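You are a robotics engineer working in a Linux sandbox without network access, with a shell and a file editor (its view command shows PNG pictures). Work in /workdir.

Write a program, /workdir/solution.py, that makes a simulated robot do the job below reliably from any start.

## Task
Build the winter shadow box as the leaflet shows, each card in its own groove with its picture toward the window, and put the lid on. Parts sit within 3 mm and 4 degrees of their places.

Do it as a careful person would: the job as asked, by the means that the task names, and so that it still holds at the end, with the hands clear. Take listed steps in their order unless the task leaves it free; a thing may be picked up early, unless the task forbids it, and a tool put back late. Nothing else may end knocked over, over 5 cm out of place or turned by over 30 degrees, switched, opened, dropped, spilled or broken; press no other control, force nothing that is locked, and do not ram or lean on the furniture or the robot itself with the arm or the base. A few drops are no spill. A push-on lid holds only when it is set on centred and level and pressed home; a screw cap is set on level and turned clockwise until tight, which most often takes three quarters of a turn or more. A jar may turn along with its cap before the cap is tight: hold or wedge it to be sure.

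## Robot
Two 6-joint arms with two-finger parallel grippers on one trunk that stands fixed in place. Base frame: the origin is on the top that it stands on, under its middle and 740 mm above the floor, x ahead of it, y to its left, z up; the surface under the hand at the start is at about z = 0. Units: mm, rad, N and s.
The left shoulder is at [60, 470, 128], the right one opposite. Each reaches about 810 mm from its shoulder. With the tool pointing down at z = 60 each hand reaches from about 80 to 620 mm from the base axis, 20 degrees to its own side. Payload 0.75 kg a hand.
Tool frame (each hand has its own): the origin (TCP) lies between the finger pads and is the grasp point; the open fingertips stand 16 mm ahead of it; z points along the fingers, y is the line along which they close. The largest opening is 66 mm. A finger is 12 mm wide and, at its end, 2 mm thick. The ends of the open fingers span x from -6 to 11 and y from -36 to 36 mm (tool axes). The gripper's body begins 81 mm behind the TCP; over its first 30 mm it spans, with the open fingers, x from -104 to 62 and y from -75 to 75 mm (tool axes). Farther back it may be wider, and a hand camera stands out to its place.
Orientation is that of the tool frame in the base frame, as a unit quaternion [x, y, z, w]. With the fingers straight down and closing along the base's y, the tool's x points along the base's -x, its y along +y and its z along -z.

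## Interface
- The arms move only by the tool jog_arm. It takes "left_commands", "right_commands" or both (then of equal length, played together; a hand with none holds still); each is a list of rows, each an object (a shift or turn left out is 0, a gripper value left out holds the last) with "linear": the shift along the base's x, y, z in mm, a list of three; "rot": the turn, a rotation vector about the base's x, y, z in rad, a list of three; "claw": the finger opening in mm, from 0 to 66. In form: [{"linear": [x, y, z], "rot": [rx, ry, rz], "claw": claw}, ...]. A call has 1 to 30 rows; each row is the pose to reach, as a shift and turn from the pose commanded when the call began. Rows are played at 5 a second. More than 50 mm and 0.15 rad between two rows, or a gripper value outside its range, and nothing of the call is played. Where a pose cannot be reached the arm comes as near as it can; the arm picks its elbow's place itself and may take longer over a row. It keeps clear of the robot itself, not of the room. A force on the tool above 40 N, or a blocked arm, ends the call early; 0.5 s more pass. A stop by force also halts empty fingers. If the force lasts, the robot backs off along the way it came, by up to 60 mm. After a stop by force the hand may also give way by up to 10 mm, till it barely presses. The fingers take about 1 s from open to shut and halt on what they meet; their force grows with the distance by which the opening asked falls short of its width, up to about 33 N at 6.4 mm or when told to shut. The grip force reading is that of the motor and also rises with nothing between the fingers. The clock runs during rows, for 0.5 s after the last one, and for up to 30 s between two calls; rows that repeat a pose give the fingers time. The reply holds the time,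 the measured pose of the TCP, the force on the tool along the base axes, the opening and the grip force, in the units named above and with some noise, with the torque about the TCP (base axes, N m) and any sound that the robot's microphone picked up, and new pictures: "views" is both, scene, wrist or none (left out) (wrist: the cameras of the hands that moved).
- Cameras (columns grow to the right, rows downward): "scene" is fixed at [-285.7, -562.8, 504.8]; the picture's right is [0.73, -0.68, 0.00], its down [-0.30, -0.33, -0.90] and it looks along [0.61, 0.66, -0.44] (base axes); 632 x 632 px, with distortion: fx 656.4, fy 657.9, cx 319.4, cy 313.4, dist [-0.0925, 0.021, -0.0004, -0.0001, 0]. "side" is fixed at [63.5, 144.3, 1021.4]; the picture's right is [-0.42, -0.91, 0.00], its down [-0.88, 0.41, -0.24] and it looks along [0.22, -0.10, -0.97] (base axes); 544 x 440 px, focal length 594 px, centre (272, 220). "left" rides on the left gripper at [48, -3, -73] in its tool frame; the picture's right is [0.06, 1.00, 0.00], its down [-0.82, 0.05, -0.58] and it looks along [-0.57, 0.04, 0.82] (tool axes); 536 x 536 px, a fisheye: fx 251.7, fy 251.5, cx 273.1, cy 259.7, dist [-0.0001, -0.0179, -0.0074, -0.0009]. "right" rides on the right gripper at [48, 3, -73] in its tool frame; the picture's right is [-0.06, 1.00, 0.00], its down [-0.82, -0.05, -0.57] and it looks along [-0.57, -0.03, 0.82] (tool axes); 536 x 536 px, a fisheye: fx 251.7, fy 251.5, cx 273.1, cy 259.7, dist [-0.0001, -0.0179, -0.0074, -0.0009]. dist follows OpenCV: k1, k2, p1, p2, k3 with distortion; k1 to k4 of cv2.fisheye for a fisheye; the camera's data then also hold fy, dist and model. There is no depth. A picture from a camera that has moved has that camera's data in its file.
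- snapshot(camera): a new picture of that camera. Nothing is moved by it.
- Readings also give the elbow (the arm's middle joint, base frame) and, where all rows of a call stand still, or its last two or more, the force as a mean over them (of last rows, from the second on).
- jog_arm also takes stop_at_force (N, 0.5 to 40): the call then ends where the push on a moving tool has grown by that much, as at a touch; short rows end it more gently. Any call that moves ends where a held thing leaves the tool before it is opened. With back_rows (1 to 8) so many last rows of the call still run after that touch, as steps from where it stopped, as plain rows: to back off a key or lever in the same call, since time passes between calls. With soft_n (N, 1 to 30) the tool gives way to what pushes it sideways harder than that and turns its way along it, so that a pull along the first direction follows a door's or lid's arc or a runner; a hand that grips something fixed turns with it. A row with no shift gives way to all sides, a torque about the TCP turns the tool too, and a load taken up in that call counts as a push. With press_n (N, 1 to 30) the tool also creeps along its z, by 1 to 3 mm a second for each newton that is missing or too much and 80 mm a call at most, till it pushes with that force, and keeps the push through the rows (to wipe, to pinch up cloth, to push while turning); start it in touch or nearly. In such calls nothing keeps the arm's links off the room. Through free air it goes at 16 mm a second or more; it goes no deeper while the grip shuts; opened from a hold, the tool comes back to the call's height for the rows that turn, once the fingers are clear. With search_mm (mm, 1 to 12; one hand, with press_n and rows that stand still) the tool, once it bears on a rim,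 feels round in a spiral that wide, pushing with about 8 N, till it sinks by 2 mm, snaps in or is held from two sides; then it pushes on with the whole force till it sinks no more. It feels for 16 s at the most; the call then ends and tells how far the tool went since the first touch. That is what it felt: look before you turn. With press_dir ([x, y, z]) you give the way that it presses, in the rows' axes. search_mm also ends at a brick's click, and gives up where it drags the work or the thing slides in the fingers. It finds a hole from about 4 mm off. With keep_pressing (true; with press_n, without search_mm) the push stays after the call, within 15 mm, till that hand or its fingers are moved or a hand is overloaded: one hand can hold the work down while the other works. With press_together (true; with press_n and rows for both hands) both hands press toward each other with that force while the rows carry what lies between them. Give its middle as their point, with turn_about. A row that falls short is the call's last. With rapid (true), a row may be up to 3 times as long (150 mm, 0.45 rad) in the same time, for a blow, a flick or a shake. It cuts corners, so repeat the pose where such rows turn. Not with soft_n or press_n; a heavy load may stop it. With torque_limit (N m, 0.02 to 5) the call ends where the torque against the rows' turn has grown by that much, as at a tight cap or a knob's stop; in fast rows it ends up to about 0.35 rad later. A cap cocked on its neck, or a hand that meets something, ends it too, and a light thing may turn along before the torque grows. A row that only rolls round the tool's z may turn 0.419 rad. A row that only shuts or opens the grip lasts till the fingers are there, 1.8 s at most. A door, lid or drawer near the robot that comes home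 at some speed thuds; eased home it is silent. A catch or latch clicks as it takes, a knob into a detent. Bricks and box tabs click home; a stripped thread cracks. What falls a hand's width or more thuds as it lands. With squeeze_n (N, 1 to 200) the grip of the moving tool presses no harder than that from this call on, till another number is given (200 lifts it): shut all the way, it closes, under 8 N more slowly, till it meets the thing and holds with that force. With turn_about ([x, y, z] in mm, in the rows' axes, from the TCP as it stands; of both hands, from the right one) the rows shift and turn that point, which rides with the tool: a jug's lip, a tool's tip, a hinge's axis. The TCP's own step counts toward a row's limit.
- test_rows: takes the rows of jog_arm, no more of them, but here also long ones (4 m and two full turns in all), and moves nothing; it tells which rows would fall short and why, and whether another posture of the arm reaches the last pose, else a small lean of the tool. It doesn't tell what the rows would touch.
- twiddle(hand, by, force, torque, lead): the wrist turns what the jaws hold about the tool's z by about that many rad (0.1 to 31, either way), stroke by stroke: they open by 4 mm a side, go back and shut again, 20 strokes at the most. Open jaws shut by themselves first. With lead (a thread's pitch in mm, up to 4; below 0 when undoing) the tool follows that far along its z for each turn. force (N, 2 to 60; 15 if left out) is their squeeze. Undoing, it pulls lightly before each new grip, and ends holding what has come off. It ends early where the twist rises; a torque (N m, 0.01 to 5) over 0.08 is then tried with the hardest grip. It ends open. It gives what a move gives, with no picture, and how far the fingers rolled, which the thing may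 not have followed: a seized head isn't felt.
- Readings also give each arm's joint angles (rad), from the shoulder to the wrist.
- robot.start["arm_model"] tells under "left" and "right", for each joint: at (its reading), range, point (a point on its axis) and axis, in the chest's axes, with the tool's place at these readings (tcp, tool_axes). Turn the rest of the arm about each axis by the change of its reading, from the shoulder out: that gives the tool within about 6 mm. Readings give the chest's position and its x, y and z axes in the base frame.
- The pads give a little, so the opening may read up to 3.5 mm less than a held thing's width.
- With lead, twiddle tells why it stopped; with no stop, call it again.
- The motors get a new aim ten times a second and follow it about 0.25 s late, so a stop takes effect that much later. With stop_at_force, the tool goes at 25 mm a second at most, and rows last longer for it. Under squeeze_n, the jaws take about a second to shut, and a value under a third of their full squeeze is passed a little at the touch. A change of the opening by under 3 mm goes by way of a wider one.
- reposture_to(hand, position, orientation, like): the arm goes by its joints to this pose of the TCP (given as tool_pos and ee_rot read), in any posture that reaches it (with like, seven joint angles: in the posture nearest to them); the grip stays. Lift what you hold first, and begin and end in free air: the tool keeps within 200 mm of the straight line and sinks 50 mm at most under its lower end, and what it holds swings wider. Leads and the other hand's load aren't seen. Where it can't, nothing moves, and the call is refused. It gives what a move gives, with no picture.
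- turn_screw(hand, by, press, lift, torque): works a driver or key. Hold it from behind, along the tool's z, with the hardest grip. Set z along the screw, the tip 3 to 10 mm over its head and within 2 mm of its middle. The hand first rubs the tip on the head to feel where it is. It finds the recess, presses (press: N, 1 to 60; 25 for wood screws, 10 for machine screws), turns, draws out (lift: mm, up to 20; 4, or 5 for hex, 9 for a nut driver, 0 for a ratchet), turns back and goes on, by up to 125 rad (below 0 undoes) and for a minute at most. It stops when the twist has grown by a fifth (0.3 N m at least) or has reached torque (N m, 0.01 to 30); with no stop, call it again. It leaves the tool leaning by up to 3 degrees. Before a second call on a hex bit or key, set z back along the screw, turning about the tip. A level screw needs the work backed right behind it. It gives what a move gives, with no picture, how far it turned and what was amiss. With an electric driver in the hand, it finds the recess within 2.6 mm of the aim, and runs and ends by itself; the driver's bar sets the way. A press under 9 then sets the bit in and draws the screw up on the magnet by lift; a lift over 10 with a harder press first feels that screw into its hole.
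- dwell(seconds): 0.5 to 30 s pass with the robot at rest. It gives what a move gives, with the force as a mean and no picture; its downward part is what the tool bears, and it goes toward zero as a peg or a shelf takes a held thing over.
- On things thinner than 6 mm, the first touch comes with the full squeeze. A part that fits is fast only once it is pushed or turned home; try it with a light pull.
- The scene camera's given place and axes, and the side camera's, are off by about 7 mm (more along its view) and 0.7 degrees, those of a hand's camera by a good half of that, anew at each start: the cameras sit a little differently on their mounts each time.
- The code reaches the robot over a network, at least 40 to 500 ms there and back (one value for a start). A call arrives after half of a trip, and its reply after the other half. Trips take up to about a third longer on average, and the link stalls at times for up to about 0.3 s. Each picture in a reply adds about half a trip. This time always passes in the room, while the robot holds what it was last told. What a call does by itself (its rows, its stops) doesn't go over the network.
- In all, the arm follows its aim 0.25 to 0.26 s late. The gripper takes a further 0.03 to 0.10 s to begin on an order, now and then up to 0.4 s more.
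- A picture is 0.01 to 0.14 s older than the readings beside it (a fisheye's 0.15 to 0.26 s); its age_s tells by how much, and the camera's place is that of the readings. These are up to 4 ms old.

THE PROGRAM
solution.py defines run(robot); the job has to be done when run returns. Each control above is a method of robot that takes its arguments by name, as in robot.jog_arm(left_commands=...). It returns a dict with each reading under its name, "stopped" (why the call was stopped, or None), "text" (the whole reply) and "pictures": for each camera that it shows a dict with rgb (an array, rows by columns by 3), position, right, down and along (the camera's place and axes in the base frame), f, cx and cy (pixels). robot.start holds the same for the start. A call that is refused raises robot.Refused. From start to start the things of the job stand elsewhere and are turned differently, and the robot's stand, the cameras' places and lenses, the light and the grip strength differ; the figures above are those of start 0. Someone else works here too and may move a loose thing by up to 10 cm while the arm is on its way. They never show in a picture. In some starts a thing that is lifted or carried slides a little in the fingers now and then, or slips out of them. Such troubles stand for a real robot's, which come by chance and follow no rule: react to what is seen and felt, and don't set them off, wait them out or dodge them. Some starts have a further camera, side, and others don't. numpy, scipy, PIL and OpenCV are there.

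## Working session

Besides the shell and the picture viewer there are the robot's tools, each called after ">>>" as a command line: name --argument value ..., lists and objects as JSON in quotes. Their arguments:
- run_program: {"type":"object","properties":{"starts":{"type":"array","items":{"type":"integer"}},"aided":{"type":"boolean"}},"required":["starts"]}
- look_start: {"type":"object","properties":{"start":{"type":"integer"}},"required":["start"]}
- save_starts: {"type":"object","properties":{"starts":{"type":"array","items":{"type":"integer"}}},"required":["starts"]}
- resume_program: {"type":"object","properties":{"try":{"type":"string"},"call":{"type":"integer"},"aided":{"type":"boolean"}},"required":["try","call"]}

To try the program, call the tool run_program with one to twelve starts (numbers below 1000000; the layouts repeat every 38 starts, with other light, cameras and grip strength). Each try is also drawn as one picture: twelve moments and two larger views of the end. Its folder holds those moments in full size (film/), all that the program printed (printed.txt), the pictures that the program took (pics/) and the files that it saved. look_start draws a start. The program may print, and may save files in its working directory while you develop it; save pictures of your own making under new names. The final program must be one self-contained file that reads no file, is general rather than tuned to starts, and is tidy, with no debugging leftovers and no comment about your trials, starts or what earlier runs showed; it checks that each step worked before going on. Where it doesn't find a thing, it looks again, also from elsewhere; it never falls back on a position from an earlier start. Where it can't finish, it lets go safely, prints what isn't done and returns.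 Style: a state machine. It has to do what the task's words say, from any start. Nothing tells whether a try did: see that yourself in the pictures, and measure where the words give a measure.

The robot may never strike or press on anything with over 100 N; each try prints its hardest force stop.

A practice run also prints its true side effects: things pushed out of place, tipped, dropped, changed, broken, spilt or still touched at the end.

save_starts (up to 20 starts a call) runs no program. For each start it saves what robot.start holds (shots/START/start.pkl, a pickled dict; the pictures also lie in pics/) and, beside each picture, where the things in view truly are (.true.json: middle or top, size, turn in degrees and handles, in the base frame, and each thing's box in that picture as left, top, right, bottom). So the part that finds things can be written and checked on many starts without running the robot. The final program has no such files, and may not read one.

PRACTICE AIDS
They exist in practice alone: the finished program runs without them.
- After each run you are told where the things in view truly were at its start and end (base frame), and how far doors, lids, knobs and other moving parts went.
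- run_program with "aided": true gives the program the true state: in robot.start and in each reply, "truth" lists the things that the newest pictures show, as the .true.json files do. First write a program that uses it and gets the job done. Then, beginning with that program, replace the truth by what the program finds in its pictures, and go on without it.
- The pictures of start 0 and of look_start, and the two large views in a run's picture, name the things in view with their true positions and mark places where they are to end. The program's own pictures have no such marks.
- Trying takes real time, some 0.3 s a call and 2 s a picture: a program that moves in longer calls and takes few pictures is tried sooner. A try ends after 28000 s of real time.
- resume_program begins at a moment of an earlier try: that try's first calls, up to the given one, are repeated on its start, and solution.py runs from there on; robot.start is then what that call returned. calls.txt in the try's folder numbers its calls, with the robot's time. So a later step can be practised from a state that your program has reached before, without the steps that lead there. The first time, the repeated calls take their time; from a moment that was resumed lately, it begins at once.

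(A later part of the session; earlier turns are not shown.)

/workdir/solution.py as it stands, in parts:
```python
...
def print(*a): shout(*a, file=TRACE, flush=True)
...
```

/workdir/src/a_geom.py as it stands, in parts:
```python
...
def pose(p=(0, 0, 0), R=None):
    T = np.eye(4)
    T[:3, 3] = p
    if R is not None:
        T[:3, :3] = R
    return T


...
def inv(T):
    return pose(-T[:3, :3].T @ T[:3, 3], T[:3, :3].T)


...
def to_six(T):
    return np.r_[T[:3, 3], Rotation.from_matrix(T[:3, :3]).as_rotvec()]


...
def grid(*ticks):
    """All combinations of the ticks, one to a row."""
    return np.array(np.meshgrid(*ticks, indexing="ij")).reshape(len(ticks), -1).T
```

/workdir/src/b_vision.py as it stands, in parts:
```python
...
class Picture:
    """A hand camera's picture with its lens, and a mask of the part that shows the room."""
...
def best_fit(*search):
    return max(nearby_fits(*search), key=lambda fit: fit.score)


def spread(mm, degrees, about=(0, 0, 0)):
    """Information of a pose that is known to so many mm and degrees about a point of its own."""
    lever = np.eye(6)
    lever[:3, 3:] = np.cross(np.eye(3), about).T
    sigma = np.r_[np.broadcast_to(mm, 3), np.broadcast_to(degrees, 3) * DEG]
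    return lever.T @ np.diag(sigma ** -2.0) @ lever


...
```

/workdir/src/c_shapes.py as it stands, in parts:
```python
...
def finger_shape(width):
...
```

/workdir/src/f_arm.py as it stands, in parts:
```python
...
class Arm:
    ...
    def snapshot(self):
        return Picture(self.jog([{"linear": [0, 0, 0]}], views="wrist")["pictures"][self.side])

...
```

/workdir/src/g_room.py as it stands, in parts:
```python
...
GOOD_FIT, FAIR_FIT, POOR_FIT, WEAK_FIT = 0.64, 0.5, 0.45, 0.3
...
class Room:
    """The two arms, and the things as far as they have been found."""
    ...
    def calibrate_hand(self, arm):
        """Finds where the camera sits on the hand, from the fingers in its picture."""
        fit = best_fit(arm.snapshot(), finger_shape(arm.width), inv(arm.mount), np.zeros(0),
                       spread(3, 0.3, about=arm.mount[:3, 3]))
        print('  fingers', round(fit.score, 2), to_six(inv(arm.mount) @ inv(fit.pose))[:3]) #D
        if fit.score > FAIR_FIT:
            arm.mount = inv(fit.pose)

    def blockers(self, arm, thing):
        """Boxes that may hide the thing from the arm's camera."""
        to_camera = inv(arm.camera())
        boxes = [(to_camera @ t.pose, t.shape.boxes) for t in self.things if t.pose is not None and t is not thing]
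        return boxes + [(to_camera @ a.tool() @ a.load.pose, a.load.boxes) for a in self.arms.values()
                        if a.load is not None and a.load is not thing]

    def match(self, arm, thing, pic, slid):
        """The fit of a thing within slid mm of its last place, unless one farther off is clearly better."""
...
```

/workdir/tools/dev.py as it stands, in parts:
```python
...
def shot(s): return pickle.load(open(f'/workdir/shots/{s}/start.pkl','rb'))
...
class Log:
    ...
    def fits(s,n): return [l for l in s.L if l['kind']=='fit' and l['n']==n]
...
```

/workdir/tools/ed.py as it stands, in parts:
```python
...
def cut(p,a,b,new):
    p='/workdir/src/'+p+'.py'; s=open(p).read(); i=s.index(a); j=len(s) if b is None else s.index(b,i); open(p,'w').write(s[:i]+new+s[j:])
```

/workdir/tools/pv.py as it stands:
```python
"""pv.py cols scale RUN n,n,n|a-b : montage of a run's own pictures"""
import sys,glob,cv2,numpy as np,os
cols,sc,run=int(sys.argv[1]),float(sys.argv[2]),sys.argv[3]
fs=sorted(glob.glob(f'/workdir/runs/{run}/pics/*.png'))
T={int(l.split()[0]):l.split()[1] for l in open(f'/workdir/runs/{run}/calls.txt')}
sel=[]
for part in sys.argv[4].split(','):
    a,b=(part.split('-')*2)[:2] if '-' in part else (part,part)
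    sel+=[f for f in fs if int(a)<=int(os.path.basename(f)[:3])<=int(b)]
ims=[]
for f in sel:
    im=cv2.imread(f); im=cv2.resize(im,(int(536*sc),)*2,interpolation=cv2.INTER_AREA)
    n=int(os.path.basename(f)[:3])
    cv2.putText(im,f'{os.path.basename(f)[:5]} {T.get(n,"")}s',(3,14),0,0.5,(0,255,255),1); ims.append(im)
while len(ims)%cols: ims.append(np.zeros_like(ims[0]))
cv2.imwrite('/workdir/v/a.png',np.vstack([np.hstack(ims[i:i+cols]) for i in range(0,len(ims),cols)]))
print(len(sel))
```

View /workdir/v/a.png

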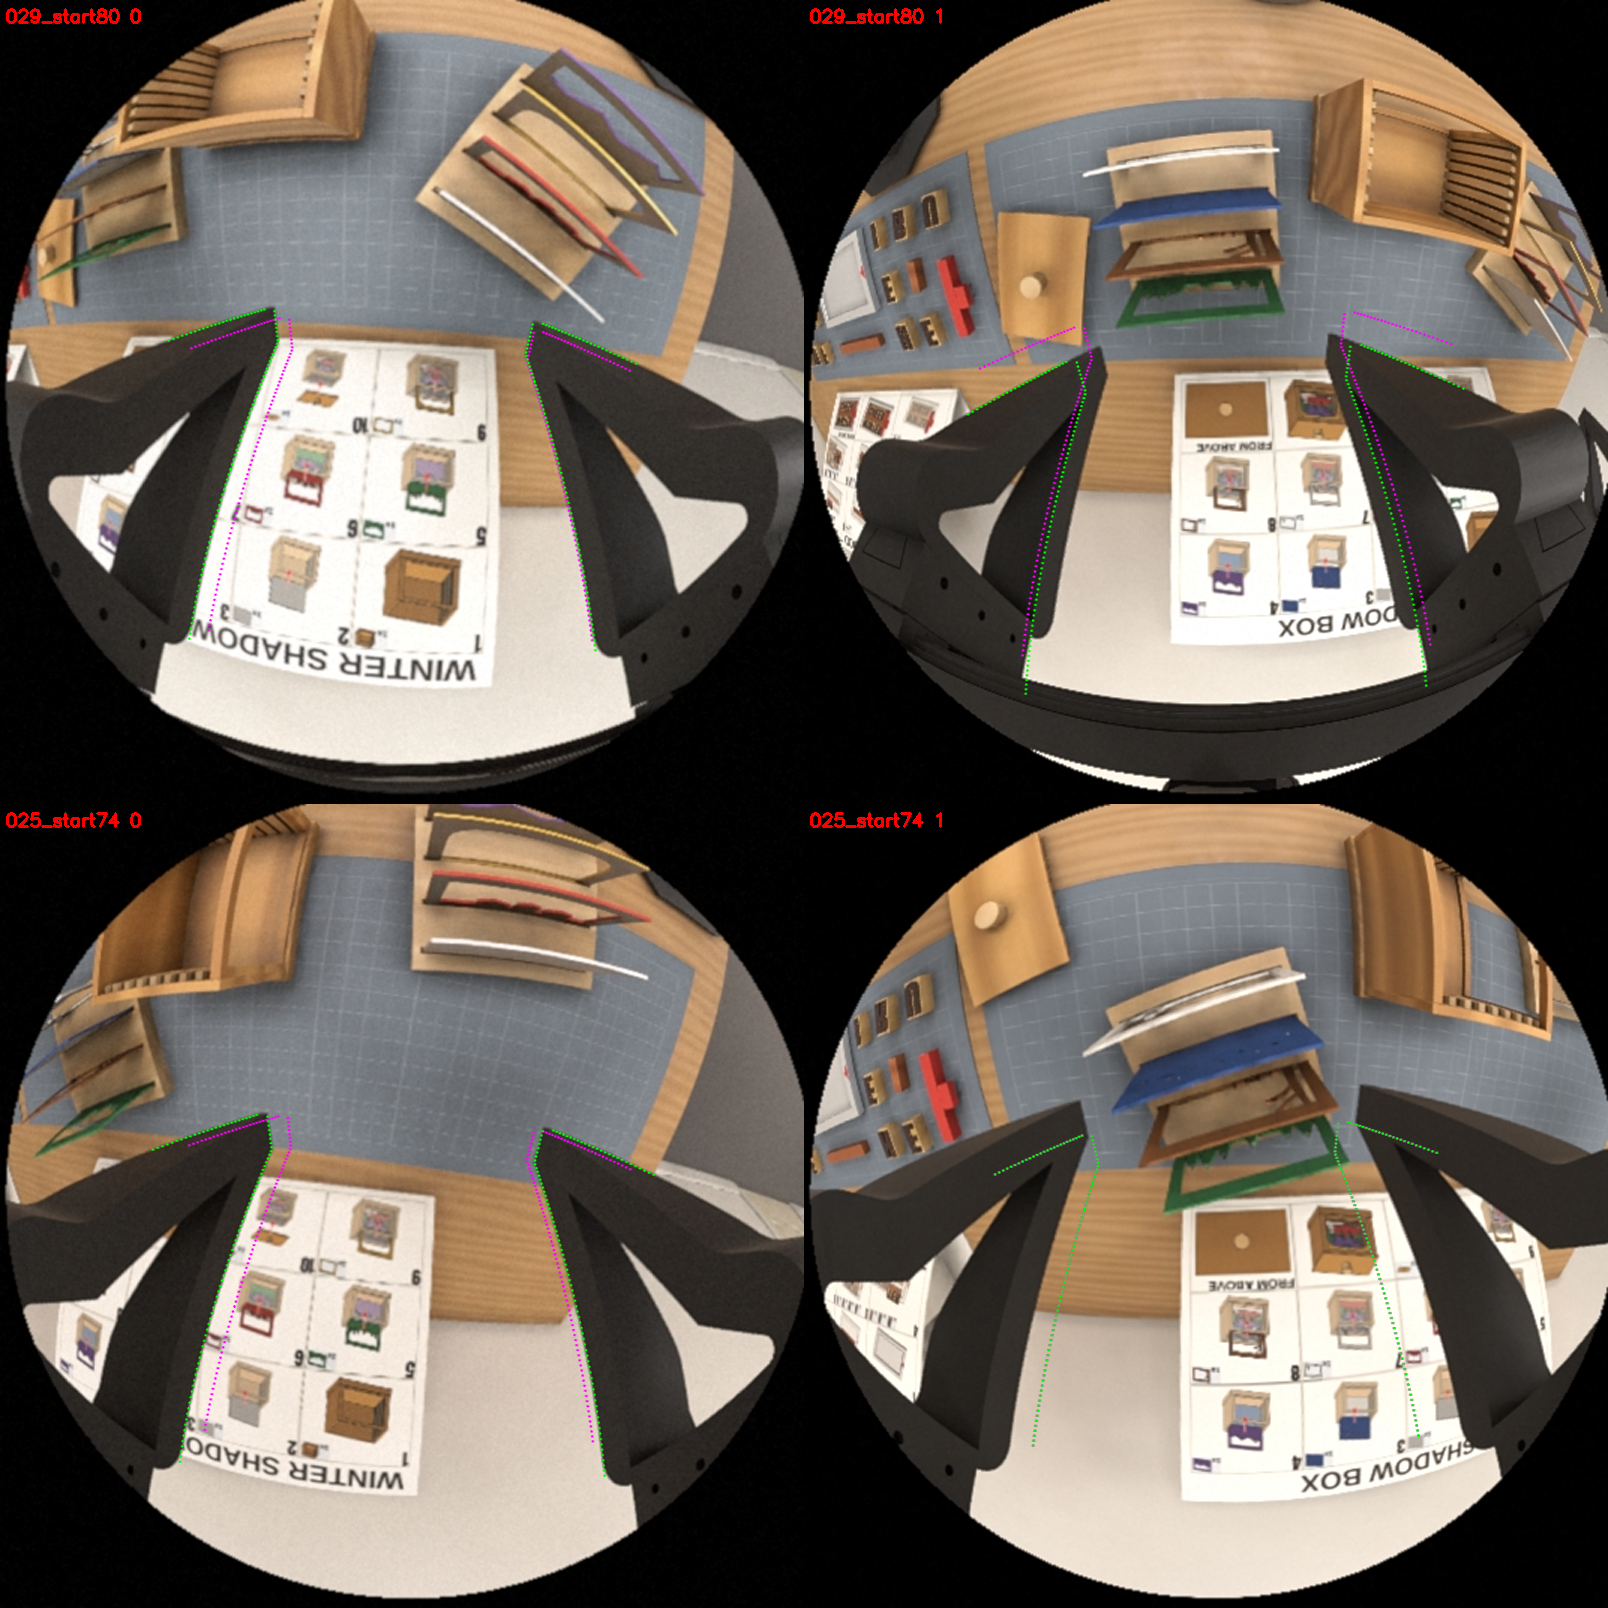

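>>> save_starts --starts '[1000,1001,1002,1003,1004,1005,1006,1007,1008,1009,1010,1011,1012,1013,1014,1015,1016,1017,1018,1019]'

```text
shots/1000: start.pkl, pics/000_scene.true.json, pics/000_right.true.json, pics/000_left.true.json, pics/000_side.true.json
shots/1001: start.pkl, pics/000_scene.true.json, pics/000_right.true.json, pics/000_left.true.json, pics/000_side.true.json
shots/1002: start.pkl, pics/000_scene.true.json, pics/000_right.true.json, pics/000_left.true.json, pics/000_side.true.json
shots/1003: start.pkl, pics/000_scene.true.json, pics/000_right.true.json, pics/000_left.true.json, pics/000_side.true.json
shots/1004: start.pkl, pics/000_scene.true.json, pics/000_right.true.json, pics/000_left.true.json, pics/000_side.true.json
shots/1005: start.pkl, pics/000_scene.true.json, pics/000_right.true.json, pics/000_left.true.json, pics/000_side.true.json
shots/1006: start.pkl, pics/000_scene.true.json, pics/000_right.true.json, pics/000_left.true.json, pics/000_side.true.json
shots/1007: start.pkl, pics/000_scene.true.json, pics/000_right.true.json, pics/000_left.true.json, pics/000_side.true.json
shots/1008: start.pkl, pics/000_scene.true.json, pics/000_right.true.json, pics/000_left.true.json, pics/000_side.true.json
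shots/1009: start.pkl, pics/000_scene.true.json, pics/000_right.true.json, pics/000_left.true.json, pics/000_side.true.json
shots/1010: start.pkl, pics/000_scene.true.json, pics/000_right.true.json, pics/000_left.true.json, pics/000_side.true.json
shots/1011: start.pkl, pics/000_scene.true.json, pics/000_right.true.json, pics/000_left.true.json, pics/000_side.true.json
shots/1012: start.pkl, pics/000_scene.true.json, pics/000_right.true.json, pics/000_left.true.json, pics/000_side.true.json
shots/1013: start.pkl, pics/000_scene.true.json, pics/000_right.true.json, pics/000_left.true.json, pics/000_side.true.json
shots/1014: start.pkl, pics/000_scene.true.json, pics/000_right.true.json, pics/000_left.true.json, pics/000_side.true.json
shots/1015: start.pkl, pics/000_scene.true.json, pics/000_right.true.json, pics/000_left.true.json, pics/000_side.true.json
shots/1016: start.pkl, pics/000_scene.true.json, pics/000_right.true.json, pics/000_left.true.json, pics/000_side.true.json
shots/1017: start.pkl, pics/000_scene.true.json, pics/000_right.true.json, pics/000_left.true.json, pics/000_side.true.json
shots/1018: start.pkl, pics/000_scene.true.json, pics/000_right.true.json, pics/000_left.true.json, pics/000_side.true.json
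shots/1019: start.pkl, pics/000_scene.true.json, pics/000_right.true.json, pics/000_left.true.json, pics/000_side.true.json
```

```bash
cd /workdir/tools && ls ../shots | tr '\n' ' '; grep -h fingers ../runs/02[0-9]_*/trace.txt | tr -d '[]' | awk '{print $3,$4,$5}' | python3 -c "
import sys,numpy as np
a=np.loadtxt(sys.stdin); print(a.shape,a.mean(0),a.std(0),a.min(0),a.max(0))"; sed -n 345,352p ../solution.py; nproc
```

```text
0 1 10 1000 1001 1002 1003 1004 1005 1006 1007 1008 1009 1010 1011 1012 1013 1014 1015 1016 1017 1018 1019 11 12 13 14 15 16 17 18 19 2 20 21 22 23 24 25 26 27 28 29 3 30 31 32 33 34 35 36 37 4 5 6 7 8 9 (114, 3) [0.01736842 0.74175439 0.40964912] [2.71194727 2.55330857 4.25499189] [-5.18 -8.85 -8.88] [ 6.27  7.74 10.93]
    lever = np.eye(6)
    lever[:3, 3:] = np.cross(np.eye(3), about).T
    sigma = np.r_[np.broadcast_to(mm, 3), np.broadcast_to(degrees, 3) * DEG]
    return lever.T @ np.diag(sigma ** -2.0) @ lever


def sweep(pic, camera, level, centre, radius, yaws, keep=4, cell=2.5):
    """Poses on the table, within radius of centre, at which some level edges match best."""
2
```

```bash
cd /workdir && python3 - <<'EOF'
import cv2,numpy as np,json
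ims=[]
for n in ('276_left','278_left','310_left','312_left','315_left','324_left','326_left','335_left','340_left','334_right'):
    im=cv2.imread(f'runs/028_start76/pics/{n}.png'); j=json.load(open(f'runs/028_start76/pics/{n}.json')); print(n,j['position'],j['along'],j['right'])
    c=im[100:260,200:360] if n!='334_right' else im[0:240,140:380]
    c=cv2.resize(c,(400,400),interpolation=cv2.INTER_CUBIC); cv2.putText(c,n,(3,14),0,0.5,(0,255,255),1); ims.append(c)
ims+= [np.zeros_like(ims[0])]*2
cv2.imwrite('v/a.png',np.vstack([np.hstack(ims[i:i+4]) for i in range(0,12,4)]))
EOF
tail -75 runs/028_start76/calls.txt | awk '{printf "%s:%.1f ", $1, $2-p; p=$2}'
```

```text
276_left [273.6, 6.8, 308.0] [0.0439, 0.6594, -0.7505] [-0.9973, 0.073, 0.0058]
278_left [274.0, 17.5, 294.6] [0.0375, 0.6152, -0.7875] [-0.9972, 0.0735, 0.01]
310_left [282.6, 5.5, 335.9] [0.0209, 0.519, -0.8546] [-0.9966, 0.0792, 0.0237]
312_left [285.3, 8.8, 324.9] [0.0257, 0.5232, -0.8518] [-0.9968, 0.0777, 0.0178]
315_left [284.4, 2.0, 315.5] [0.0269, 0.5179, -0.855] [-0.9967, 0.0794, 0.0169]
324_left [284.2, 1.4, 313.3] [0.0227, 0.5199, -0.8539] [-0.9966, 0.0797, 0.0219]
326_left [284.7, 11.9, 298.7] [0.0143, 0.4739, -0.8804] [-0.9961, 0.083, 0.0285]
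335_left [286.1, 12.4, 336.9] [0.024, 0.4254, -0.9047] [-0.9964, 0.0831, 0.0126]
340_left [281.2, -10.9, 323.2] [0.043, 0.6654, -0.7453] [-0.9968, 0.0789, 0.0129]
334_right [77.3, -12.9, 301.8] [0.88, 0.4678, 0.0818] [-0.47, 0.8826, 0.0089]
239:529.2 240:1.7 241:2.1 242:1.0 243:0.9 244:5.9 245:4.7 246:0.9 247:6.4 248:0.9 249:1.7 250:0.8 251:2.3 252:1.5 253:1.9 254:2.9 255:3.2 256:5.5 257:1.0 258:2.8 259:2.1 260:1.7 261:1.5 262:1.7 263:5.3 264:5.7 265:0.9 266:1.7 267:0.8 268:1.5 269:1.5 270:0.9 271:1.4 272:1.3 273:1.3 274:1.3 275:1.3 276:1.3 277:1.4 278:1.3 279:0.8 280:2.2 281:0.9 282:2.0 283:2.3 284:2.9 285:1.1 286:6.8 287:1.0 288:0.9 289:1.9 290:1.6 291:6.8 292:2.0 293:2.1 294:0.9 295:1.7 296:3.4 297:0.9 298:2.3 299:0.9 300:4.1 301:0.9 302:3.9 303:0.9 304:6.3 305:3.6 306:1.0 307:1.8 308:0.9 309:1.7 310:0.9 311:1.6 312:0.9 313:8.1 
```

View /workdir/v/a.png

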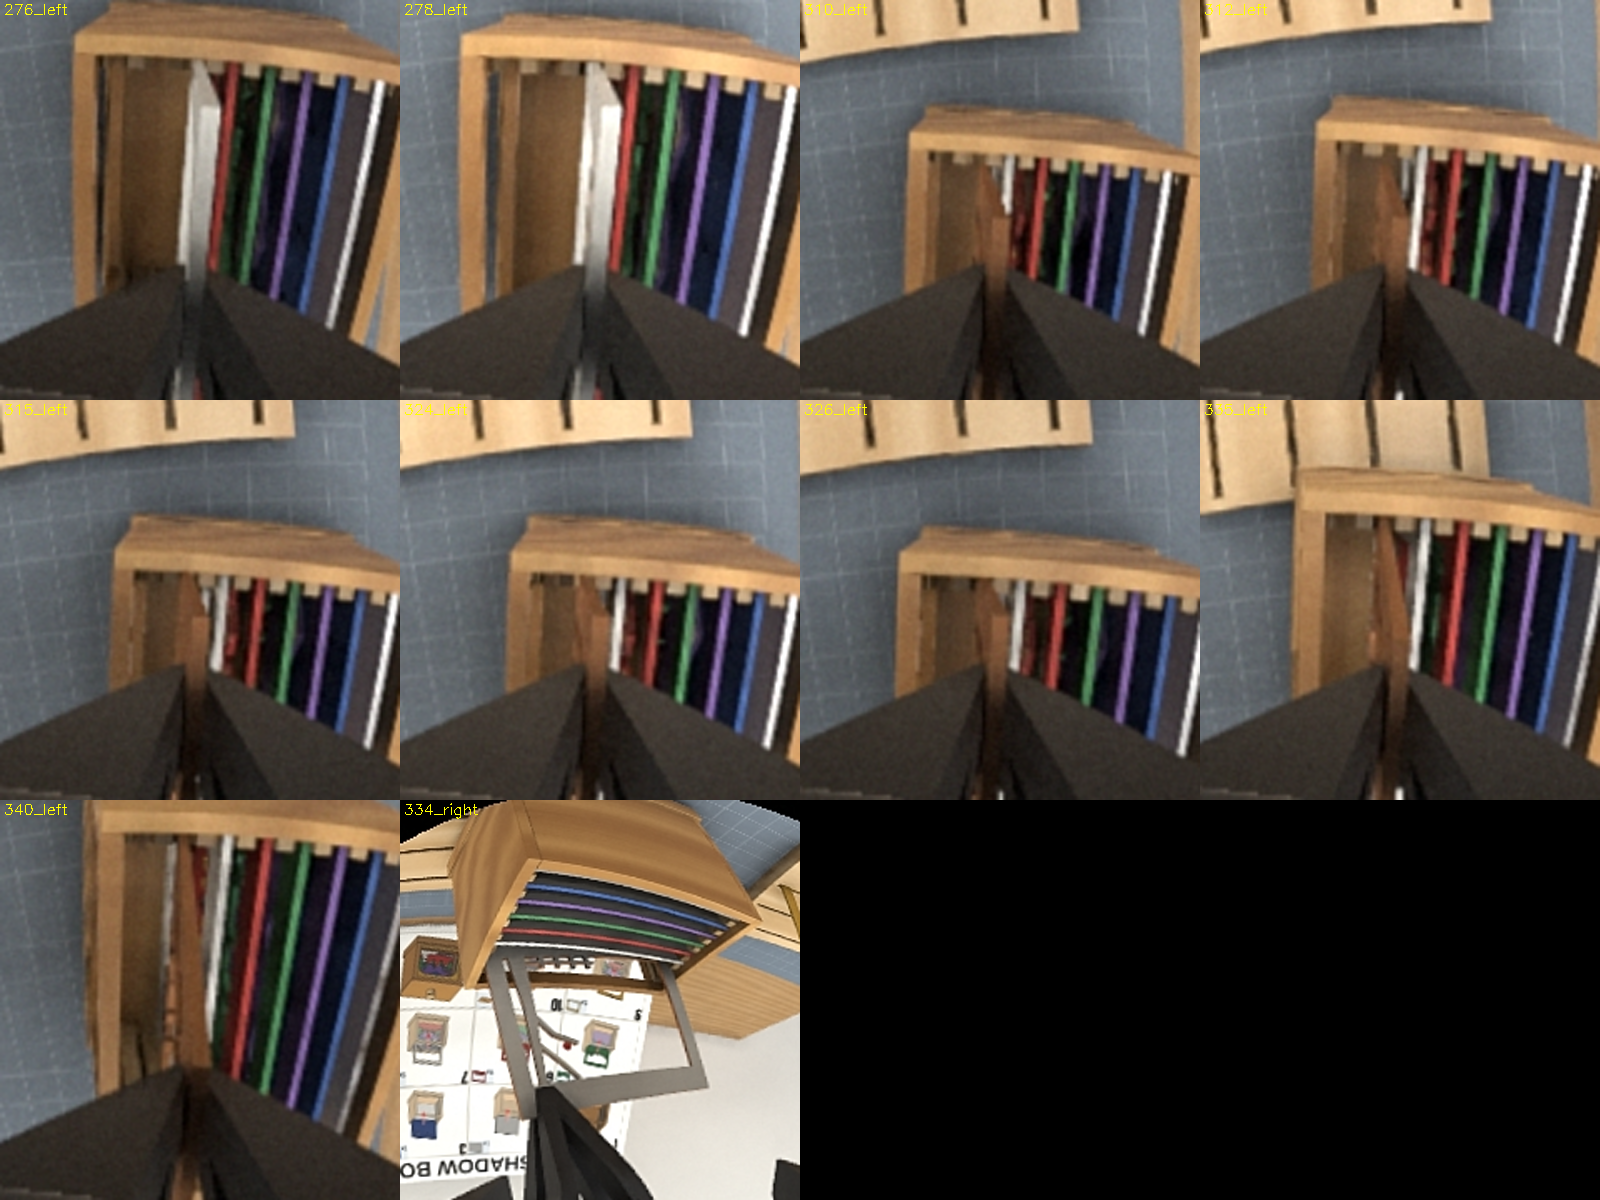

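```bash
cd /workdir/tools && cat > j1.py <<'EOF'
import glob,re,sys,numpy as np
np.set_printoptions(suppress=True,precision=2,linewidth=200)
rows=[]; seated=[]
for f in sorted(sum((glob.glob(f'/workdir/runs/{p}_*/trace.txt') for p in sys.argv[1:]),[])):
    grip=None
    for l in open(f):
        m=re.match(r'\s+(\w+) (\[\(.*\)\])',l)
        if m: grip=eval(m.group(2))[-1][1:]; card=m.group(1)
        if l.startswith('  grip'): grip=tuple(map(float,l.split('[')[1].split(']')[0].split()))
        if l.startswith('  lowered'):
            v=[float(x) for x in re.findall(r'-?\d+\.?\d*',l)]
            rows.append((f.split('/')[3],card,grip,v))
        if l.startswith('  seated'): seated.append((card,l.split('seated')[1].strip()))
for h in (92,70,45,0):
    sel=[r for r in rows if (r[3][0]==h if h else r[3][0]<40)]
    a=np.array([[r[2][0]*r[3][1],r[3][2],r[3][3],r[3][4],r[2][0]*r[3][5],r[3][6],r[3][9]] for r in sel])
    print(h,len(a),'mean',a.mean(0),'std',a.std(0))
    for r in sorted(sel,key=lambda r:r[3][3])[:7]: print('    ',r)
from collections import Counter
print(Counter(c for c,s in seated if s=='None'),len(seated))
print([s for s in seated if s[1]!='None' and int(s[1].strip('[]').split()[0])>3])
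print(Counter((round(r[2][1]/10)*10,round(r[2][2]/5)*5) for r in rows if r[3][0]==92))
EOF
python3 j1.py 022 023 024 025 029
```

```text
92 339 mean [ 0.25 -0.06 -0.44 -0.03 -0.03  0.02  0.84] std [0.66 0.73 2.24 0.34 0.24 0.15 5.68]
     ('025_start62', 'arch', (-1.0, -0.2, 31.79, 11.61), [92.0, 3.68, -2.48, -15.92, -2.67, -1.62, -0.02, 3.2, -5.5, 25.9])
     ('025_start62', 'arch', (-1, 0, 32, 14), [92.0, -0.01, -3.86, -15.53, -2.86, -1.14, 0.07, 0.3, -2.9, 23.5])
     ('023_start45', 'snowman', (1.0, 14.16, 23.52, 9.62), [92.0, 6.79, -0.02, -13.88, 0.91, -1.71, 0.43, -6.7, 3.8, 6.7])
     ('025_start62', 'arch', (-1.0, -0.65, 30.93, 9.31), [92.0, 0.74, -2.77, -13.87, -2.32, -1.08, 0.23, 0.2, -5.2, 20.5])
     ('025_start62', 'arch', (-1.0, -0.86, 31.22, 8.28), [92.0, 0.57, -2.71, -12.84, -2.01, -0.94, 0.25, 1.3, -5.7, 19.9])
     ('023_start48', 'arch', (1.0, 11.84, 30.58, 10.0), [92.0, -3.3, 0.17, -10.02, 1.23, 1.34, -0.15, 3.8, -10.5, 17.0])
     ('025_start62', 'arch', (-1.0, -0.74, 30.32, 8.75), [92.0, -0.64, -1.58, -8.28, -1.42, -0.38, 0.08, 0.8, -6.2, 13.9])
70 329 mean [ 0.2  -0.02 -0.13  0.01 -0.02  0.03  4.78] std [0.42 0.6  1.32 0.18 0.17 0.16 1.28]
     ('023_start14', 'arch', (1.0, 3.8, 32.45, 14.69), [70.0, 0.57, 0.27, -5.85, 0.18, -0.63, 0.08, 0.9, -0.8, 11.3])
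     ('024_start60', 'snowman', (-1, 0, 32, 14), [70.0, 0.1, 0.87, -4.74, -0.47, -0.23, 0.09, 8.1, -12.7, 5.1])
     ('025_start70', 'forest', (1, 0, 32, 14), [70.0, 1.16, -0.88, -4.7, -0.18, -0.12, 0.16, 7.0, -11.7, 5.3])
     ('025_start60', 'forest', (-1.0, 14.09, 24.88, 10.9), [70.0, -0.21, -0.73, -4.55, -0.34, -0.04, 0.19, 10.8, -13.5, 6.8])
     ('023_start14', 'snowman', (1.0, 0.26, 34.8, 12.3), [70.0, 0.54, 0.88, -3.56, 0.26, -0.34, -0.06, 3.5, -2.9, 14.0])
     ('024_start64', 'mountain', (1, 0, 32, 14), [70.0, 0.44, -0.68, -3.4, -0.01, -0.0, 0.04, 8.6, -6.9, 4.2])
     ('022_start51', 'mountain', (1.0, 8.47, 29.84, 7.09), [70.0, 0.21, -1.07, -3.19, 0.05, -0.14, 0.33, 4.6, -11.2, 3.8])
45 329 mean [ 0.13  0.02 -0.11  0.02 -0.02  0.03  4.85] std [0.51 0.54 1.24 0.18 0.18 0.16 1.08]
     ('025_start71', 'foil', (-1, 0, 32, 14), [45.0, -0.76, 0.24, -4.74, -0.11, 0.67, -0.14, 2.3, -1.8, 8.8])
     ('023_start38', 'forest', (-1, 0, 32, 14), [45.0, 0.76, 1.25, -4.38, 0.28, -0.28, -0.12, 4.7, -8.5, 5.3])
     ('025_start60', 'forest', (-1.0, 14.09, 24.88, 10.9), [45.0, -0.21, -0.29, -3.53, -0.59, 0.03, 0.29, 11.6, -14.3, 3.8])
     ('024_start56', 'forest', (-1.0, -9.69, 49.76, 17.46), [45.0, 0.45, 1.04, -3.47, 0.35, -0.08, 0.1, 8.0, -10.3, 4.9])
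     ('024_start60', 'mountain', (-1, -10, 50, 14), [45.0, 0.8, -1.0, -3.24, -0.16, -0.3, 0.07, 1.5, -1.7, 5.5])
     ('025_start69', 'mountain', (-1, 0, 32, 14), [45.0, -0.9, -0.42, -3.08, -0.19, 0.52, -0.02, 0.6, -2.2, 8.2])
     ('023_start46', 'arch', (1.0, 0.1, 34.65, 16.08), [45.0, 1.47, -0.13, -2.95, -0.04, -0.53, -0.06, 1.4, -2.8, 7.5])
0 329 mean [ 0.14  0.03 -0.03  0.02 -0.02  0.02  4.92] std [0.57 0.56 1.14 0.18 0.18 0.17 0.86]
     ('024_start60', 'mountain', (-1, -10, 50, 14), [7.0, 0.86, -1.08, -4.34, -0.38, -0.13, 0.23, 0.6, -1.9, 6.2])
     ('024_start65', 'foil', (-1.0, -0.36, 32.5, 13.87), [18.924296299515262, -1.35, -0.38, -3.47, -0.17, 0.67, -0.04, 1.2, -1.7, 7.8])
     ('029_start76', 'snowman', (-1, 0, 32, 14), [7.611986764211068, -0.16, 0.41, -3.3, 0.03, -0.08, -0.21, 0.9, -0.2, 4.9])
     ('023_start48', 'tree', (-1.0, 6.07, 32.35, 10.78), [5.0, -0.49, 0.33, -3.14, 0.46, 0.3, -0.18, 0.2, -2.0, 4.9])
     ('023_start45', 'sky', (1.0, 1.93, 32.28, 11.58), [5.0, 0.5, 0.21, -2.85, 0.32, -0.38, 0.21, 2.1, -2.1, 4.0])
     ('022_start49', 'mountain', (1.0, 4.28, 32.46, 13.05), [6.05248291194215, -0.38, -0.03, -2.65, -0.09, 0.12, -0.12, 1.3, -3.5, 4.0])
     ('025_start75', 'snowman', (-1, 0, 32, 14), [5.889213643073219, -1.24, -0.3, -2.6, -0.01, 0.21, 0.05, 1.1, 0.6, 5.7])
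Counter() 331
[('arch', '[12 14]'), ('arch', '[10 12]'), ('arch', '[10 13]')]
Counter({(0, 30): 218, (10, 25): 49, (20, 20): 27, (0, 35): 19, (-10, 50): 9, (10, 30): 8, (20, 45): 3, (10, 35): 2, (20, 25): 2, (30, 30): 1, (30, 45): 1})
```

```bash
cd /workdir/tools && grep -E '\[\(|load fit|lowered 92|lowered 70' ../runs/029_start76/trace.txt | cut -c1-150; grep -hE "\[\(" ../runs/02[2-9]_*/trace.txt | sed 's/^ *[a-z]* //' | sort | uniq -c | sort -rn; python3 pv.py 2 1.4 028_start76 259,301
```

```text
   foil [('left', 1, 0, 32, 14)]
  lowered 92 [ 0.01  0.7  -0.5   0.06 -0.03  0.16] [-4.1  8.4 -4.4]
  lowered 70 [-0.07 -0.44 -1.07 -0.01  0.17  0.37] [ 1.2 -1.6  5.4]
   sky [('right', 1, 75, 57, 27), ('left', -1, 0, 32, 14)]
  load fit 0.73
  lowered 92 [-0.63 -0.2  -1.   -0.15 -0.04 -0.03] [  4.  -11.7   4.1]
  lowered 70 [-0.51 -0.91 -0.98 -0.18 -0.18 -0.2 ] [  5.8 -13.9   4.7]
   mountain [('left', 1, 0, 32, 14)]
  lowered 92 [ 0.1  -0.84  0.18  0.02  0.    0.07] [-5.4  7.6 -4. ]
  lowered 70 [ 0.35 -0.7   0.9  -0.06  0.21  0.03] [ 1.2 -1.6  4.9]
   forest [('right', 1, 75, 57, 27), ('left', -1, 0, 32, 14)]
  load fit 0.79
  lowered 92 [ 0.13 -0.4  -1.09 -0.01 -0.16  0.07] [  6.5 -14.7   4.7]
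  lowered 70 [ 0.25 -0.12 -2.54  0.1  -0.12 -0.  ] [  5.8 -13.9   4.5]
   village [('left', 1, 0, 32, 14)]
  lowered 92 [0.5  0.07 0.73 0.07 0.2  0.27] [-6.1 10.3 -6.3]
  lowered 70 [ 0.07 -0.32  0.31 -0.04  0.    0.3 ] [ 1.3 -1.9  4.4]
   snowman [('right', 1, 75, 57, 27), ('left', -1, 0, 32, 14)]
  load fit 0.69
  lowered 92 [ 0.1   0.16 -0.12  0.01 -0.08  0.01] [  7.5 -15.8   5.9]
  lowered 70 [-0.36  0.86 -2.05  0.1   0.29 -0.21] [  7.  -13.8   5.5]
   tree [('right', 1, 75, 57, 27), ('left', -1, -10, 50, 14)]
  load fit 0.74
  lowered 92 [-0.52 -0.88  0.51 -0.29  0.04  0.14] [  8.1 -14.1   6.2]
  lowered 70 [-0.53 -0.86 -0.18 -0.15  0.09  0.06] [  7.8 -13.3   5.1]
   arch [('left', 1, 0, 32, 14)]
  lowered 92 [ 0.19 -1.26 -2.56 -0.04 -0.14  0.09] [-7.9  9.4 -5.7]
  lowered 70 [-0.03 -0.33 -0.45 -0.02 -0.01  0.2 ] [ 0.5 -1.7  6.5]
  load fit 0.65
  load fit 0.7
  load fit 0.57
  load fit 0.74
  load fit 0.72
  load fit 0.68
  load fit 0.73
    120 [('left', -1, 0, 32, 14)]
    109 [('left', 1, 0, 32, 14)]
     44 [('left', -1, 10, 25, 14)]
     16 [('right', 1, 75, 57, 27), ('left', 1, 0, 32, 14)]
     15 [('left', 1, 10, 25, 14)]
     15 [('left', -1, 20, 20, 14)]
     12 [('right', 1, 75, 57, 27), ('left', -1, 0, 32, 14)]
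     11 [('left', -1, 15, 20, 14)]
      5 [('left', -1, -10, 50, 14)]
      4 [('right', 1, 75, 57, 27), ('left', -1, -10, 50, 14)]
      3 [('left', -1, 20, 45, 14)]
      1 [('left', 1, 30, 45, 14)]
      1 [('left', 1, 15, 20, 14)]
      1 [('left', -1, 55, 57, 18), ('right', 1, 20, 45, 14)]
      1 [('left', -1, 30, 45, 14)]
2
```

View /workdir/v/a.png

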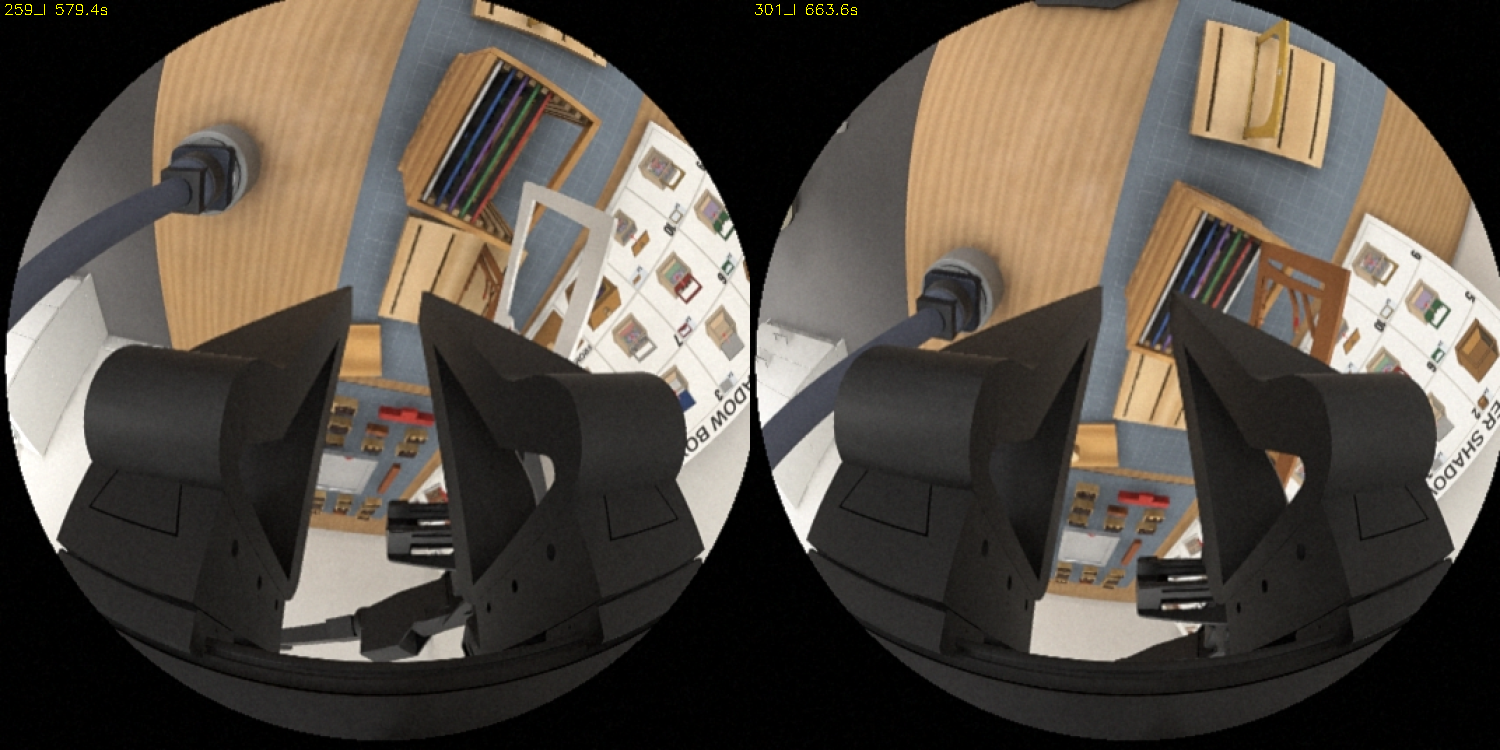

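```bash
cd /workdir/tools && cat ed.py && python3 - <<'EOF'
from ed import *
cut('g_room.py','''        fit = best_fit(arm.snapshot(), finger_shape(arm.width), inv(arm.mount), np.zeros(0),''','''    def blockers(self, arm, thing):''','''        pic, shape, fits = arm.snapshot(), finger_shape(arm.width), []
        information = spread(3, 0.3, about=arm.mount[:3, 3])
        for step in sorted(grid((-6, 0, 6), (-6, 0, 6), (-18, -9, 0, 9, 18)), key=lambda s: s ** 2 @ (2, 2, 0.6)):
            fits.append(best_fit(pic, shape, inv(arm.mount @ pose(step)), np.zeros(0), information))
            if fits[-1].score > 0.8:
                break
        fit = max(fits, key=lambda fit: fit.score)
        print('  fingers', round(fit.score, 2), to_six(inv(arm.mount) @ inv(fit.pose))[:3], len(fits)) #D
        if fit.score > GOOD_FIT:
            arm.mount = inv(fit.pose)

''')
EOF
sed -n 153,172p ../src/g_room.py; cat > c2.py <<'EOF'
from dev import *
import os
class A: pass
def test(name,data,width,mount,extra=(0,0,0)):
    a=A(); a.width,a.mount=width,mount@pose(extra); a.snapshot=lambda:Picture(data); t=time.time()
    print(name,end=''); Room.calibrate_hand(None,a); return a.mount
for run,n in (('029_start80',1),('025_start74',1)):
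    g=Log(run); l=g.pics[n]; test(run,dict(l['data'],rgb=cv2.imdecode(l['png'],1)),l['width'],l['mount'])
rng=np.random.default_rng(0); worst=[]
for s in range(1000,1020):
    st=shot(s)
    for side in ('left','right'):
        m=inv(pose(st[side+'_tool_pos'],Rotation.from_quat(st[side+'_ee_rot']).as_matrix()))@Picture(st['pictures'][side]).read_pose
        m1=test(f'{s} {side}',st['pictures'][side],st[side+'_width'],m)
        m2=test('      perturbed',st['pictures'][side],st[side+'_width'],pose(m1[:3,3],m[:3,:3]),rng.uniform(-1,1,3)*[10,10,22])
        worst.append(np.abs(to_six(inv(m1)@m2)[:3]).max())
print(np.sort(worst)[-6:])
EOF
python3 c2.py | paste - - | cut -c1-150
```

```text
def sub(p,a,b):
    p='/workdir/src/'+p+'.py'; s=open(p).read(); assert s.count(a)==1,(p,a,s.count(a)); open(p,'w').write(s.replace(a,b))
def cut(p,a,b,new):
    p='/workdir/src/'+p+'.py'; s=open(p).read(); i=s.index(a); j=len(s) if b is None else s.index(b,i); open(p,'w').write(s[:i]+new+s[j:])

    # ---- looking

    def calibrate_hand(self, arm):
        """Finds where the camera sits on the hand, from the fingers in its picture."""
        fit = best_fit(arm.snapshot(), finger_shape(arm.width), inv(arm.mount), np.zeros(0),
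                       spread(3, 0.3, about=arm.mount[:3, 3]))
        print('  fingers', round(fit.score, 2), to_six(inv(arm.mount) @ inv(fit.pose))[:3]) #D
        if fit.score > FAIR_FIT:
            arm.mount = inv(fit.pose)

    def blockers(self, arm, thing):
        """Boxes that may hide the thing from the arm's camera."""
        to_camera = inv(arm.camera())
        boxes = [(to_camera @ t.pose, t.shape.boxes) for t in self.things if t.pose is not None and t is not thing]
        return boxes + [(to_camera @ a.tool() @ a.load.pose, a.load.boxes) for a in self.arms.values()
                        if a.load is not None and a.load is not thing]

    def match(self, arm, thing, pic, slid):
        """The fit of a thing within slid mm of its last place, unless one farther off is clearly better."""
029_start80  fingers 0.66 [ 0.77 -8.85  4.12]	025_start74  fingers 0.44 [ 3.84  7.74 -2.33]
1000 left  fingers 0.89 [-6.18 -2.43  0.36]	      perturbed  fingers 0.32 [ 5.17 -0.05  0.43]
1000 right  fingers 0.89 [-1.24  2.12  0.87]	      perturbed  fingers 0.32 [ 0.6  4.1 -2.4]
1001 left  fingers 0.9 [ 3.09 -1.22  9.45]	      perturbed  fingers 0.9 [-2.09 -4.6  -1.9 ]
1001 right  fingers 0.9 [ 0.36  1.6  -3.41]	      perturbed  fingers 0.46 [-1.96 -0.87 -3.42]
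1002 left  fingers 0.86 [-4.61  0.77 -4.83]	      perturbed  fingers 0.67 [-2.95  6.42 -1.17]
1002 right  fingers 0.89 [4.43 0.06 5.59]	      perturbed  fingers 0.52 [ 3.58 -8.96  6.35]
1003 left  fingers 0.89 [-3.25 -0.36  3.84]	      perturbed  fingers 0.49 [-1.44  5.97  2.31]
1003 right  fingers 0.89 [-1.35 -1.57  2.18]	      perturbed  fingers 0.63 [ 2.72 -6.13  3.64]
1004 left  fingers 0.88 [-0.12 -4.88  0.48]	      perturbed  fingers 0.56 [-2.6  -2.76 -3.4 ]
1004 right  fingers 0.85 [-2.86 -3.38 -7.3 ]	      perturbed  fingers 0.64 [-7.24 -5.09  1.94]
1005 left  fingers 0.87 [ 1.57 -1.1  -5.63]	      perturbed  fingers 0.53 [-0.41  4.68  8.78]
1005 right  fingers 0.89 [2.78 0.35 4.54]	      perturbed  fingers 0.89 [-4.39 -0.49  8.33]
1006 left  fingers 0.89 [0.96 1.24 5.99]	      perturbed  fingers 0.42 [ 0.24 -4.62 -8.69]
1006 right  fingers 0.88 [0.61 2.09 8.32]	      perturbed  fingers 0.88 [ 2.82 -1.42  7.83]
1007 left  fingers 0.9 [-0.52  1.96 -0.22]	      perturbed  fingers 0.9 [-1.89  3.24  4.76]
1007 right  fingers 0.87 [ 2.87  3.84 -2.5 ]	      perturbed  fingers 0.55 [-5.64  0.56  7.11]
1008 left  fingers 0.89 [-2.03  0.29  0.96]	      perturbed  fingers 0.3 [ 1.43  0.91 -2.11]
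1008 right  fingers 0.88 [2.55 4.74 6.01]	      perturbed  fingers 0.53 [ 1.72 -4.16 10.35]
1009 left  fingers 0.89 [ 0.58 -1.16 -5.67]	      perturbed  fingers 0.88 [3.25 6.94 2.19]
1009 right  fingers 0.9 [ 3.95  1.63 -4.54]	      perturbed  fingers 0.39 [1.97 0.33 2.47]
1010 left  fingers 0.89 [-1.41  1.12  1.4 ]	      perturbed  fingers 0.38 [-5.58  1.41  1.1 ]
1010 right  fingers 0.9 [-0.08  1.8  -3.97]	      perturbed  fingers 0.9 [-1.59  3.99 -7.55]
1011 left  fingers 0.88 [ 2.59 -2.93 -0.83]	      perturbed  fingers 0.65 [ 6.49 -3.09 -0.01]
1011 right  fingers 0.89 [ 1.31  0.83 -1.31]	      perturbed  fingers 0.41 [ 2.68 -5.88 -3.09]
1012 left  fingers 0.89 [ 2.55 -6.62  4.41]	      perturbed  fingers 0.89 [ 1.21 -9.1   0.02]
1012 right  fingers 0.9 [2.36 1.72 5.91]	      perturbed  fingers 0.41 [ 1.85 -1.38 -9.35]
1013 left  fingers 0.9 [-1.05  5.94  2.74]	      perturbed  fingers 0.68 [-4.71 -2.37 -1.45]
1013 right  fingers 0.91 [-4.08  1.14  8.18]	      perturbed  fingers 0.66 [ 2.69 -2.65 -3.81]
1014 left  fingers 0.89 [  1.19  -3.51 -12.39]	      perturbed  fingers 0.89 [ 1.7  -4.65 -9.32]
1014 right  fingers 0.86 [-1.32  0.92 -6.01]	      perturbed  fingers 0.61 [-6.34  5.64 -0.76]
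1015 left  fingers 0.89 [-2.87 -0.77  1.29]	      perturbed  fingers 0.42 [-1.71 -4.81 -1.07]
1015 right  fingers 0.9 [ 2.78  5.26 -6.67]	      perturbed  fingers 0.33 [ 2.8  -1.74  0.38]
1016 left  fingers 0.89 [-0.6  -0.98  2.5 ]	      perturbed  fingers 0.3 [-0.43 -3.81 -3.91]
1016 right  fingers 0.88 [-0.83 -0.15  6.07]	      perturbed  fingers 0.88 [-6.4   0.42 11.76]
1017 left  fingers 0.9 [ 4.42  2.63 -3.6 ]	      perturbed  fingers 0.66 [-5.44 -4.17  5.95]
1017 right  fingers 0.89 [-4.95  1.35  0.69]	      perturbed  fingers 0.63 [  1.46  -0.63 -10.5 ]
1018 left  fingers 0.9 [ 1.07 -2.79 -3.08]	      perturbed  fingers 0.55 [ 6.58 -3.48  1.14]
1018 right  fingers 0.91 [0.73 0.83 6.58]	      perturbed  fingers 0.42 [3.58 0.78 2.07]
1019 left  fingers 0.89 [-2.66  1.68  4.62]	      perturbed  fingers 0.43 [-0.21 -3.71 -3.61]
1019 right  fingers 0.91 [-3.3   0.42  1.25]	      perturbed  fingers 0.43 [ 2.3  -1.47  0.05]
[20.21 20.78 21.29 21.31 21.79 21.88]	Traceback (most recent call last):
  File "<stdin>", line 2, in <module>
  File "/workdir/tools/ed.py", line 4, in cut
    p='/workdir/src/'+p+'.py'; s=open(p).read(); i=s.index(a); j=len(s) if b is None else s.index(b,i); open(p,'w').write(s[:i]+new+s[j:])
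                                 ~~~~^^^
FileNotFoundError: [Errno 2] No such file or directory: '/workdir/src/g_room.py.py'
```

```bash
cd /workdir/tools && python3 - <<'EOF'
from ed import *
cut('g_room','''        fit = best_fit(arm.snapshot(), finger_shape(arm.width), inv(arm.mount), np.zeros(0),''','''    def blockers(self, arm, thing):''','''        pic, shape, fits = arm.snapshot(), finger_shape(arm.width), []
        information = spread(3, 0.3, about=arm.mount[:3, 3])
        for step in sorted(grid((-7, 0, 7), (-7, 0, 7), (-18, -9, 0, 9, 18)), key=lambda s: s ** 2 @ (2, 2, 0.6)):
            fits.append(best_fit(pic, shape, inv(arm.mount @ pose(step)), np.zeros(0), information))
            if fits[-1].score > 0.8:
                break
        fit = max(fits, key=lambda fit: fit.score)
        print('  fingers', round(fit.score, 2), to_six(inv(arm.mount) @ inv(fit.pose))[:3], len(fits)) #D
        if fit.score > GOOD_FIT:
            arm.mount = inv(fit.pose)

''')
EOF
time python3 c2.py > /tmp/c2.txt; head -2 /tmp/c2.txt; tail -1 /tmp/c2.txt; grep perturbed /tmp/c2.txt | awk '{print $3":"$NF}' | tr '\n' ' '; grep -v perturbed /tmp/c2.txt | awk '{print $NF}' | tr '\n' ' '
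```

```text
029_start80  fingers 0.88 [  0.41  -3.83 -14.77] 2
025_start74  fingers 0.9 [-1.31  5.91 13.44] 3
[0.07 0.09 0.09 0.1  0.15 0.16]
0.89:13 0.89:26 0.9:1 0.9:23 0.86:8 0.89:5 0.89:13 0.89:2 0.88:16 0.85:4 0.87:3 0.89:1 0.89:16 0.88:1 0.9:1 0.87:4 0.89:10 0.88:15 0.88:1 0.9:17 0.89:13 0.9:1 0.88:5 0.89:14 0.89:1 0.9:16 0.9:2 0.91:2 0.89:1 0.86:8 0.89:11 0.9:30 0.89:26 0.88:1 0.9:4 0.89:2 0.89:7 0.91:15 0.89:8 0.91:15 2 3 1 1 1 1 1 1 1 1 1 1 1 1 1 1 1 1 1 1 1 1 1 1 1 1 1 1 1 1 1 1 1 1 1 1 1 1 1 1 1 1 0.16] 
real	0m20.809s
user	0m40.369s
sys	0m0.402s
```

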